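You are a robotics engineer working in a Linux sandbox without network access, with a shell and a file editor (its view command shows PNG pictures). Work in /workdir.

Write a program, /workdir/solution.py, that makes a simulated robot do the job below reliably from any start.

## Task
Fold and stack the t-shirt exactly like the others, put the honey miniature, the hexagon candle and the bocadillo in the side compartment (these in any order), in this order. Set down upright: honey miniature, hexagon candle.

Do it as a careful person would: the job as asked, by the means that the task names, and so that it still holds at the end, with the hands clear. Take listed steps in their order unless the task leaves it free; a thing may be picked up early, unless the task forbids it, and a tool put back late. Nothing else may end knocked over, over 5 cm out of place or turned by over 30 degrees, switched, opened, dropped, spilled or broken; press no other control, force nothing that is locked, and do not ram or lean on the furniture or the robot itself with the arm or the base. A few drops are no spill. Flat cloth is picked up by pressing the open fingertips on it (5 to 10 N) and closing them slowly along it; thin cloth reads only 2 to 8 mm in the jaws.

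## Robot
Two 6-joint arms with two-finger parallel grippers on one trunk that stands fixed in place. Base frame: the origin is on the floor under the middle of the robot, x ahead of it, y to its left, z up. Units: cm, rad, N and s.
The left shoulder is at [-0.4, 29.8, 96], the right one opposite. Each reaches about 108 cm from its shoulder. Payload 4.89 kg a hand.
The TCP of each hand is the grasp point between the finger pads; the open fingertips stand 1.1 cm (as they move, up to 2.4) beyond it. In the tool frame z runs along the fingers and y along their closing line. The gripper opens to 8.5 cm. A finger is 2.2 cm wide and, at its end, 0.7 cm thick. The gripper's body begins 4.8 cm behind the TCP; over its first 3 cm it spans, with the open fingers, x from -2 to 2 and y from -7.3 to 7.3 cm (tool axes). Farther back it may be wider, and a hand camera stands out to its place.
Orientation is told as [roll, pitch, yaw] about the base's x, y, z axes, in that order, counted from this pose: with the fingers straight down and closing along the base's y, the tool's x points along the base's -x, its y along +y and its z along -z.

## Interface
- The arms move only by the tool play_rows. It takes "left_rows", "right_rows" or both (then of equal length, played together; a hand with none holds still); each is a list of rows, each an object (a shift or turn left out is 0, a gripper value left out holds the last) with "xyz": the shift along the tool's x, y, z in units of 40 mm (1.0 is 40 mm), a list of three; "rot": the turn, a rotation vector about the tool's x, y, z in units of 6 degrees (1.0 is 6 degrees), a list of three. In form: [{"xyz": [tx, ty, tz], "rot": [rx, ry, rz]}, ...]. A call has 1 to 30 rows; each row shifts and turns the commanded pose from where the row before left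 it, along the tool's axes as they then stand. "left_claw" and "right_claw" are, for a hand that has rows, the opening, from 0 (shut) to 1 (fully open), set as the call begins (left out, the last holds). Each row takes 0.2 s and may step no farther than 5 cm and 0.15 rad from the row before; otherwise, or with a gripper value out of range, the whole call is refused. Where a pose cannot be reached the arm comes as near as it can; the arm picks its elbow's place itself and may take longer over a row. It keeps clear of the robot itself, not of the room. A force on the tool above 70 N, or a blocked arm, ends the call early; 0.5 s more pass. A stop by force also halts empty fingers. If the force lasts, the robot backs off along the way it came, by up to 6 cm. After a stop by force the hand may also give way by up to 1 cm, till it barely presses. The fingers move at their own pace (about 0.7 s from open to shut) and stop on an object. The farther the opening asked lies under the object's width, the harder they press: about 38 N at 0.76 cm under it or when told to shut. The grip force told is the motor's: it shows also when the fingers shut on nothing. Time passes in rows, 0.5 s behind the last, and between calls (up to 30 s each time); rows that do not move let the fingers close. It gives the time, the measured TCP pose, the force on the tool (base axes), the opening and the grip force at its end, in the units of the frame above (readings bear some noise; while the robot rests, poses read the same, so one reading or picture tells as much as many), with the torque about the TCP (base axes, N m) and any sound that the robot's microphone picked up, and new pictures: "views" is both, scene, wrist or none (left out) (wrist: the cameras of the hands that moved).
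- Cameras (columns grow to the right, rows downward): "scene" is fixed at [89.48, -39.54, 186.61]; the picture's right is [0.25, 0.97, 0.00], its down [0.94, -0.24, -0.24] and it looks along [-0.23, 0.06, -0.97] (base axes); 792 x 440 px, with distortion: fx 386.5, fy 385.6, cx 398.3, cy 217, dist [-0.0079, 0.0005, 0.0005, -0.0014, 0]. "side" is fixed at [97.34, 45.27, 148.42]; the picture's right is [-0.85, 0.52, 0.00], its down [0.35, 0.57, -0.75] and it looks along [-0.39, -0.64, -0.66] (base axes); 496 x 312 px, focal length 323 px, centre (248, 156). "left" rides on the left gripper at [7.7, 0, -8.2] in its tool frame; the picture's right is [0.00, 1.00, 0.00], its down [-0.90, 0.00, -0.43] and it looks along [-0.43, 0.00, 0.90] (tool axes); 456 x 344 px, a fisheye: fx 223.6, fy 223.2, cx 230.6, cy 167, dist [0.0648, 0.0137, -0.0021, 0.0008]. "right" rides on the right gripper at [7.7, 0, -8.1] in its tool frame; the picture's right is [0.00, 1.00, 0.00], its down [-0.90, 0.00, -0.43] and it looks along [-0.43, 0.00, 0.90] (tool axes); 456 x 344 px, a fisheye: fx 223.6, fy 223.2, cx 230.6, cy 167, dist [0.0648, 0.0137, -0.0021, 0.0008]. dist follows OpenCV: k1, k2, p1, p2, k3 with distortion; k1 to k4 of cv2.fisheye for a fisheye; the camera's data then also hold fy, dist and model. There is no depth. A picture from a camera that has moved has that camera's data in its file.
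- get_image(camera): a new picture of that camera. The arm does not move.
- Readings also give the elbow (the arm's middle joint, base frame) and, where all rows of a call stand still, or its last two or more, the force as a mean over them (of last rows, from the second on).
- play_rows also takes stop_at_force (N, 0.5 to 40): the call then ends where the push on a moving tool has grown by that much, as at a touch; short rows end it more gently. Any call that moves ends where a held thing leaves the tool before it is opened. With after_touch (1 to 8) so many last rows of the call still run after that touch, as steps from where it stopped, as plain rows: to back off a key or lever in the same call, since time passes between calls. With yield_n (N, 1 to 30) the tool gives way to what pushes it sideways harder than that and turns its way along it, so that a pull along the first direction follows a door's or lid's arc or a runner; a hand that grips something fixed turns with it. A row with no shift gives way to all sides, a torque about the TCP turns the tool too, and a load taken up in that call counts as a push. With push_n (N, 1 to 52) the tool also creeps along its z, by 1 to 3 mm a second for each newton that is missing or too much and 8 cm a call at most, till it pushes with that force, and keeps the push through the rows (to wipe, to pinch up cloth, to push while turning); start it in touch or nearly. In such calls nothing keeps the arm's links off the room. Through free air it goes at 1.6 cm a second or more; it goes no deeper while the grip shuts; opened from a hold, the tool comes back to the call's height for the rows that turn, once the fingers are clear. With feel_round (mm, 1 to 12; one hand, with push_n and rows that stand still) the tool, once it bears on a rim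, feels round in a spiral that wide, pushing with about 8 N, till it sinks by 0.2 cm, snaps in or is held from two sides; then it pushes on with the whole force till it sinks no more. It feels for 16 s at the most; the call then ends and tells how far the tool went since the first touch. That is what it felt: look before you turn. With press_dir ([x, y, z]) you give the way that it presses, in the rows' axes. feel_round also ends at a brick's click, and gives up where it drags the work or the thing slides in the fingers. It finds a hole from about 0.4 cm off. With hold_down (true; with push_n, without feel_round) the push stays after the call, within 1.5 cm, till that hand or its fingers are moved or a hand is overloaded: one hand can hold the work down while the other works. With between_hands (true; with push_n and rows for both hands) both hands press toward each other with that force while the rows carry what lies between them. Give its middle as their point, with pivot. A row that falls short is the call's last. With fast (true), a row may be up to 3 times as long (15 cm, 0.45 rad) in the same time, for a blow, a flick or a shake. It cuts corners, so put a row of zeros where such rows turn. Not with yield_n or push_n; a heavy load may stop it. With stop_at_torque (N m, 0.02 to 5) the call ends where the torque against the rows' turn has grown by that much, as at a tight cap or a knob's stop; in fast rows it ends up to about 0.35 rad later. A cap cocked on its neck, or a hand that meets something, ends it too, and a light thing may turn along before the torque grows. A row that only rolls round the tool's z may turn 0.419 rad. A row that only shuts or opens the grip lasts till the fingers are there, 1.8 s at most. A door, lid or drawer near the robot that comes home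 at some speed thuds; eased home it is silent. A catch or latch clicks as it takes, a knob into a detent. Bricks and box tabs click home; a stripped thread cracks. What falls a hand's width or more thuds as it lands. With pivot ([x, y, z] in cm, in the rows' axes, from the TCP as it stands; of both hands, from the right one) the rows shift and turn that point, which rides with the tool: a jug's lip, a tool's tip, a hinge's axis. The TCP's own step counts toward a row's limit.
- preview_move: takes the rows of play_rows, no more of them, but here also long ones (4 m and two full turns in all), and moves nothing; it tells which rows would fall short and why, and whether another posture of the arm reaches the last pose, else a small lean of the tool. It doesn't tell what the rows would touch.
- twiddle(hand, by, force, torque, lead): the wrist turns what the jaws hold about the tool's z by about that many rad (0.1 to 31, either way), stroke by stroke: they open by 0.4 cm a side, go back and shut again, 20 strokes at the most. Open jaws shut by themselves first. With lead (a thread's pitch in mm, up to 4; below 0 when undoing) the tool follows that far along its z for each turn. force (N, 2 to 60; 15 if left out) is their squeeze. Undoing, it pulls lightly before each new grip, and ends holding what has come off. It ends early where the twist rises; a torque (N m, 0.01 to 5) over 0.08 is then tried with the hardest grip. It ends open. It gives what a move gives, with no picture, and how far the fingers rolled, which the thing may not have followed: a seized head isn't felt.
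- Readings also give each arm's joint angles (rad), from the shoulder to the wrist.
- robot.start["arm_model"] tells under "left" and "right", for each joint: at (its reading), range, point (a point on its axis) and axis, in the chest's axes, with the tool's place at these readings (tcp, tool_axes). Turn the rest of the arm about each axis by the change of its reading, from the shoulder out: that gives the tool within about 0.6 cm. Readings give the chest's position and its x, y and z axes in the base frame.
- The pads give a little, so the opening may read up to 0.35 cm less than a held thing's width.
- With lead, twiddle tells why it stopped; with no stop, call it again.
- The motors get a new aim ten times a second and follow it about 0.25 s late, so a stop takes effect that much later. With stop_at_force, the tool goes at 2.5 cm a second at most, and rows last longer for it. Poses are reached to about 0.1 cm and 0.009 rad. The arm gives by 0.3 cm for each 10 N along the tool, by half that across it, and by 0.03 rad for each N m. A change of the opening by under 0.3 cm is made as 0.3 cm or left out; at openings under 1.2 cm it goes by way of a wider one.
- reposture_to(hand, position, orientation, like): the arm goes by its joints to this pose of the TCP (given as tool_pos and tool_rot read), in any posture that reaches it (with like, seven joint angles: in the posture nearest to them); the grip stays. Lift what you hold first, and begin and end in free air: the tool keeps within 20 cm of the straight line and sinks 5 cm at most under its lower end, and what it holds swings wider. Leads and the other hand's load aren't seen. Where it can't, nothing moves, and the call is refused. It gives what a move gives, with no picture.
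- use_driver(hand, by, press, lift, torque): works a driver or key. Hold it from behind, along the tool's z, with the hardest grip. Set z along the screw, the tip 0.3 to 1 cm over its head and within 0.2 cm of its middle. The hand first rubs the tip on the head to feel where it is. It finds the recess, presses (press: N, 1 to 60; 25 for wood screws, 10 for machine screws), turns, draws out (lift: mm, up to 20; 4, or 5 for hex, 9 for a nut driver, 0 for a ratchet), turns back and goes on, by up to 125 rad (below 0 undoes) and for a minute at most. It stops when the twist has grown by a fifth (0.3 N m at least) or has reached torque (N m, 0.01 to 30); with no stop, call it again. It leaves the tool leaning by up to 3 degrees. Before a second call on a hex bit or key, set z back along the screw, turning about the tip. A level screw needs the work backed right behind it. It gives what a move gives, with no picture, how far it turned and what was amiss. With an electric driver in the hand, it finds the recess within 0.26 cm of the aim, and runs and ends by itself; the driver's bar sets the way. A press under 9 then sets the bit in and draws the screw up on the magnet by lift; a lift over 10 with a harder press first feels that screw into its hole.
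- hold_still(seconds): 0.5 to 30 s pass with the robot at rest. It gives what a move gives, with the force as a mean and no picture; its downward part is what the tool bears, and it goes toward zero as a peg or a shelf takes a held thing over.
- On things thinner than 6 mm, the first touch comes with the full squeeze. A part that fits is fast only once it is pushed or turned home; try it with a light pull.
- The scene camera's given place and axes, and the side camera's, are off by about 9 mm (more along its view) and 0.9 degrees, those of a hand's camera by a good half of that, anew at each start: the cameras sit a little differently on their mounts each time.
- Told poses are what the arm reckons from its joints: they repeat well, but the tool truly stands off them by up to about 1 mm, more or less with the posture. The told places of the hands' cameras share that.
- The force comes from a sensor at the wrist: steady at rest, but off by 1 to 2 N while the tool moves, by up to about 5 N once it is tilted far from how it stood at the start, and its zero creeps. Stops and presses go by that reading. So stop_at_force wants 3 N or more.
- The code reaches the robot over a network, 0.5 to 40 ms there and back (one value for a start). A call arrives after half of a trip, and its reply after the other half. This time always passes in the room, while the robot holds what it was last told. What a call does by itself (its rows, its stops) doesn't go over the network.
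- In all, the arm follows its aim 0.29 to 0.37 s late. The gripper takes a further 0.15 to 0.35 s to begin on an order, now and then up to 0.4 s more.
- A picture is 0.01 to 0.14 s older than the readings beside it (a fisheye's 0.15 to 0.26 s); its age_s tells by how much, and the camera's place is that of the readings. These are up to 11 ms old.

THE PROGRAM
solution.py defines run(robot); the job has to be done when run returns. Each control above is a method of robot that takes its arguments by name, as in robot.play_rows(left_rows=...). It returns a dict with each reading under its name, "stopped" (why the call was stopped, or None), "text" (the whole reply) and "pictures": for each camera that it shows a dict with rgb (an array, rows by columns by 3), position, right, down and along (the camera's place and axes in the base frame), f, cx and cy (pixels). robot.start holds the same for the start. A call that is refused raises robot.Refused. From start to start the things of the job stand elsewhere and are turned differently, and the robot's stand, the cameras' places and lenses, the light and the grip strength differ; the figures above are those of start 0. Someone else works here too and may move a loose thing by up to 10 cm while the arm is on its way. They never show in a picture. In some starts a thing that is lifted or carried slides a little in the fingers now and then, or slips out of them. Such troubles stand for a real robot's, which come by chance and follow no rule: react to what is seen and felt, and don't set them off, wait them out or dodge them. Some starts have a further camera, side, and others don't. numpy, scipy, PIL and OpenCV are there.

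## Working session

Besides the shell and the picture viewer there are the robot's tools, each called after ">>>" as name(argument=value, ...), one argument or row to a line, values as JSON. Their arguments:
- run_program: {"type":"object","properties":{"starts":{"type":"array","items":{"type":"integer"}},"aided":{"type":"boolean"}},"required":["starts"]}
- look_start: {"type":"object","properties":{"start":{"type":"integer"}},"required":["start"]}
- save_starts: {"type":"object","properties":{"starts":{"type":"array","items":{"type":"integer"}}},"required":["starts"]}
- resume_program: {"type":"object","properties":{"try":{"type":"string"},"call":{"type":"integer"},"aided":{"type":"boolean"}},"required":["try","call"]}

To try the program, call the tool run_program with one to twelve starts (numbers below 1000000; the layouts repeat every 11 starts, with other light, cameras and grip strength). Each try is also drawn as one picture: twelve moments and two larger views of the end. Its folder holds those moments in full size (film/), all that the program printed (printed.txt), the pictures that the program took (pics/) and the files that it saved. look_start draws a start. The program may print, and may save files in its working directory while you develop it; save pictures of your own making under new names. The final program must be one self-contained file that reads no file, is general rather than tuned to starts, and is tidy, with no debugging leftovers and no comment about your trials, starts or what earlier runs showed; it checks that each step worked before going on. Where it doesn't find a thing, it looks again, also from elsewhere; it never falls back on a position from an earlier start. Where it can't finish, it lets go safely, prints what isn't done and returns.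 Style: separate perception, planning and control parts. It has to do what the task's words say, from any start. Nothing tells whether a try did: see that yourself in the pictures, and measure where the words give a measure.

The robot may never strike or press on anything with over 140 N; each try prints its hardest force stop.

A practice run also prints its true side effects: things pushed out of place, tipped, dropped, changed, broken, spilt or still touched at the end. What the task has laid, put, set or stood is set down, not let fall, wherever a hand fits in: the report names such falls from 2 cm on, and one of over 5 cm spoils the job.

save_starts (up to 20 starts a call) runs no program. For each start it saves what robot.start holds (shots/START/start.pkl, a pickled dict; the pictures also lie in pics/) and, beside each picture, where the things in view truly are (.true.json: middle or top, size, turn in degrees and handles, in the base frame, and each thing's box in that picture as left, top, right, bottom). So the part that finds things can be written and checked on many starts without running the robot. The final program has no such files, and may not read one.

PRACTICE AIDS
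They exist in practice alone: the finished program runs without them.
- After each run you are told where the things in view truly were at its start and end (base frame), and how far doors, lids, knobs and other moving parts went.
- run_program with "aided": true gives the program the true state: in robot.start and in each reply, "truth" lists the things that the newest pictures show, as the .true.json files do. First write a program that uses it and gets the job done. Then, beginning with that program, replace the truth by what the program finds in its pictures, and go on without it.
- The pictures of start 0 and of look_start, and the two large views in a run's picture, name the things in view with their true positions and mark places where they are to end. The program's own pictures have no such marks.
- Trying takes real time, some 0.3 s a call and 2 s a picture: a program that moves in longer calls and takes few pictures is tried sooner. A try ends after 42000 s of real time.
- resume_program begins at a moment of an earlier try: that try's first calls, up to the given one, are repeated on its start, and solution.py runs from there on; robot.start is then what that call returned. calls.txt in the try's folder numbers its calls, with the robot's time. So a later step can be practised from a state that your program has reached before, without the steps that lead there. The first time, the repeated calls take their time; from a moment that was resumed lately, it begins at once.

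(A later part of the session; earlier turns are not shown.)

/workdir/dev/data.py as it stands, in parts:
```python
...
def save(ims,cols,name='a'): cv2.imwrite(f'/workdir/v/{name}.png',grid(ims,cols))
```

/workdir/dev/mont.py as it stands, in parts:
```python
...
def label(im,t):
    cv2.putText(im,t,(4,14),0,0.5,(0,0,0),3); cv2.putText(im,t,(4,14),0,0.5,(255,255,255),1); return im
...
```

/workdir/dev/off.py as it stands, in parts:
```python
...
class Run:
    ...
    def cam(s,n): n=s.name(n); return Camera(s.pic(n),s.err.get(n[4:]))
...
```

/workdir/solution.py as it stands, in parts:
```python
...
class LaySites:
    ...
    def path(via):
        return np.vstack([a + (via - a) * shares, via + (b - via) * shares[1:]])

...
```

View /workdir/v/slips037.png

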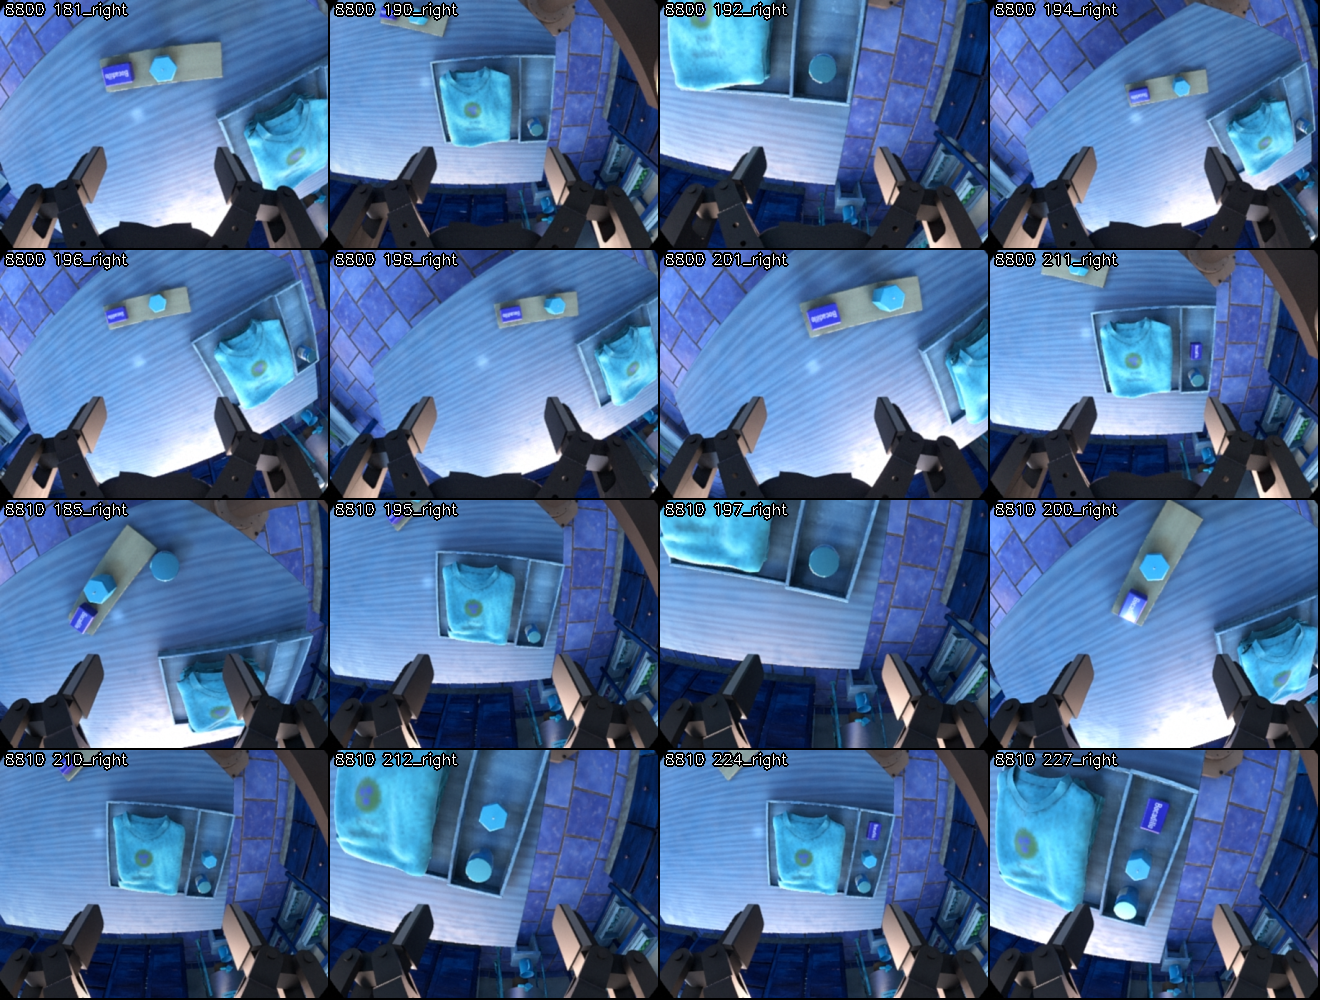

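```bash
cd /workdir/dev; cat > /tmp/sl.py <<'E'
import sys; sys.path.insert(0,'/workdir/dev')
from off import *
import cv2
ims=[]
r=Run('037','8810')
for n in ['227_right','236_left','248_left']:
    im=cv2.imread(f'/workdir/runs/037_start8810/pics/{n}.png')
    print(n,r.cam(n).position.round(1))
    ims.append(label(im,n))
save(ims,3)
E
python /tmp/sl.py; cp /workdir/v/a.png /workdir/v/c8810.png; grep -n "def .*hamper\|def slide\|def _slide\|def .*wall" /workdir/solution.py
```

```text
227_right [ 46.6  11.2 102.8]
236_left [ 48.7  15.6 122.4]
248_left [ 60.8   2.9 122.4]
432:def fit_hamper(camera, guesses, reach=3.0, turn=0.12):
809:    def beside(self, hamper):
817:def pile_margin(hampers):
827:def hamper_route(start, goal, gifts):
844:def working_place(hamper, table, gifts, sites):
878:def flap_grip(footprint, outward, hamper):
885:def loose_pinch(grip, hamper):
910:def shoulder_pinches(shirt, hamper):
946:def push_for_room(gift, hamper, neighbours):
959:def standing_pose(hand, near, lean, table, hamper, pile, obstacles):
1217:    def follow_hamper(self, camera):
1232:    def find_hamper(self, hand, *guesses):
1303:    def _slide(self, route):
```

View /workdir/v/c8810.png

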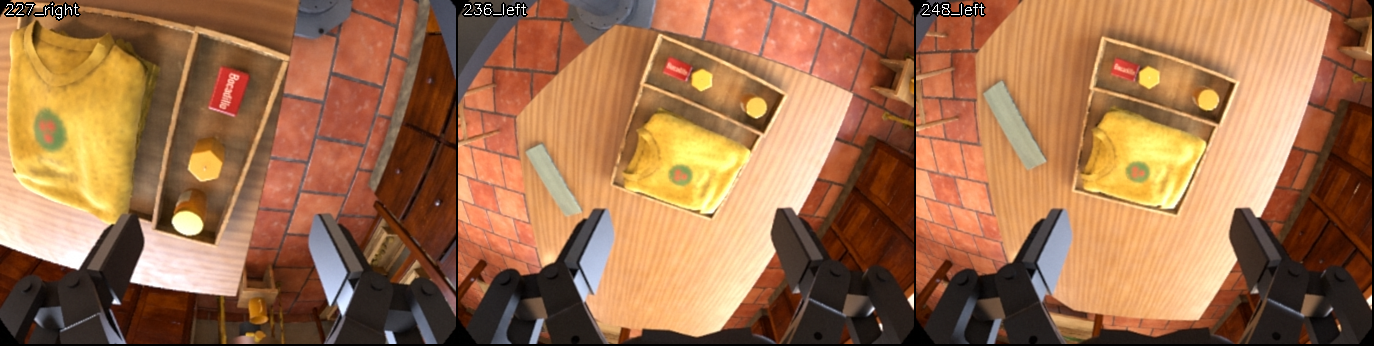

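```bash
cd /workdir; sed -n 1280,1345p solution.py; sed -n 190,214p runs/037_start8810/calls.txt; ls runs/037_start8810/pics | tail -8; cat runs/037_start8810/pics/236_left.json | head -30
```

```text
    def __init__(self, arms, scene):
        self.arms, self.scene = arms, scene
        self.holds = cycle((3.5, -3.5, 7.5, 0.0))       # places along the wall, for when a gift is in a finger's way
        self.wall = (self.WALL_X, next(self.holds))

    def is_at(self, goal, tolerance):
        hamper = self.scene.hamper
        return distance(hamper.origin, goal.origin) < tolerance and abs(wrap(hamper.angle - goal.angle)) < tolerance / 20

    def bring(self, goal, tolerance):
        scene = self.scene
        for _ in range(5):
            if self.is_at(goal, tolerance):
                return
            passed = self._slide(hamper_route(scene.hamper, goal, scene.board + scene.gift_places))
            scene.follow_pile(scene.find_hamper(self.HAND, *passed[::-5]))
        if not self.is_at(goal, tolerance):
            raise Setback("the hamper would not slide")

    def bring_home(self):
        self.bring(self.scene.hamper_home, 3.5)
        return True

    def _slide(self, route):
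        """Gives the route if the wall was taken hold of, else nothing."""
        hand, arms = self.HAND, self.arms
        yaw = natural_yaw(hand, route[0](self.wall), route[0].angle, np.pi)
        for lean in np.arange(0, 0.61, 0.05):
            poses = [pose(frame(self.wall), RIM_Z - 1.8, yaw + frame.angle - route[0].angle, lean) for frame in route]
            if all(arm_state(hand, p)[0] > 1.5 for p in poses):
                break
        if not arms.holds_cloth(OTHER[hand]):
            self.scene.park(OTHER[hand])
        arms.travel({hand: poses[0] + UP * 14})
        arms.move(hand, poses[0] + UP * 9, jaws=2.8, rest=3)
        arms.move(hand, poses[0] + UP * 3)
        if not arms.touch_down(hand, 3, 6):
            arms.set_jaws([hand], 0)
        held = 0.3 < arms.width(hand) < 2
        if held:
            arms.attempt(*({hand: p} for p in poses[1:]), pace=SLIDING)
        else:
            self.wall = (self.WALL_X, next(self.holds))
        arms.let_go([hand], 2.4, 0, 12)
        return route if held else []


class ShirtFolder:
    """From a heap to a folded shirt on the pile. After a setback it begins again from what it then holds or sees.

    The shirt lies down face up if the right hand has its right sleeve and the left hand its left hem corner.
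    """

    ROUNDS = 10
    MIDDLE_X = -6.7         # pile frame: where the middle of the doubled shirt is laid,
    HEM_Y = 8.2             # and its hem
    SIDE_LINE = 10.0        # from the shirt's middle to the line along which it is lifted again
    LINE_Y = {"right": 4.0, "left": -8.3}

    def __init__(self, arms, scene, mover):
        self.arms, self.scene, self.mover = arms, scene, mover
        self.sites = LaySites(scene.table, scene.gift_places, LAY_DRIFT)
        self.next_grip = None       # where to take the shirt up again, if that is known
        self.keeper = "right"       # the hand that keeps hold, should both hold it after a setback
        self.true_ends = set()      # the hands that hold an end of the diagonal
        self.short_spans = self.bad_lays = 0    # either may be chance; every second one is met with a fresh grip
190 326.7 s play_rows
191 326.7 s get_image
192 331.6 s play_rows
193 331.6 s get_image
194 334.4 s play_rows
195 337.2 s play_rows
196 339.7 s play_rows
197 340.8 s play_rows
198 343.1 s play_rows
199 344.2 s play_rows
200 345.5 s play_rows
201 347.7 s play_rows
202 347.8 s get_image
203 351.4 s play_rows
204 353.1 s play_rows
205 355.4 s play_rows
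206 356.4 s play_rows
207 359.1 s play_rows
208 360.6 s play_rows
209 364.2 s play_rows
210 365.5 s play_rows
211 366.7 s play_rows
212 369.0 s play_rows
213 369.0 s get_image
214 374.7 s play_rows
224_right.json
224_right.png
227_right.json
227_right.png
236_left.json
236_left.png
248_left.json
248_left.png
{"position": [48.53, 15.79, 122.69], "right": [0.5271, 0.8498, 0.0027], "down": [0.7664, -0.4767, 0.4305], "along": [0.3671, -0.2249, -0.9025], "f": 223.6, "cx": 230.6, "cy": 167.0, "fy": 223.2, "dist": [0.0648, 0.0137, -0.0021, 0.0008], "model": "fisheye", "age_s": 0.226}
```

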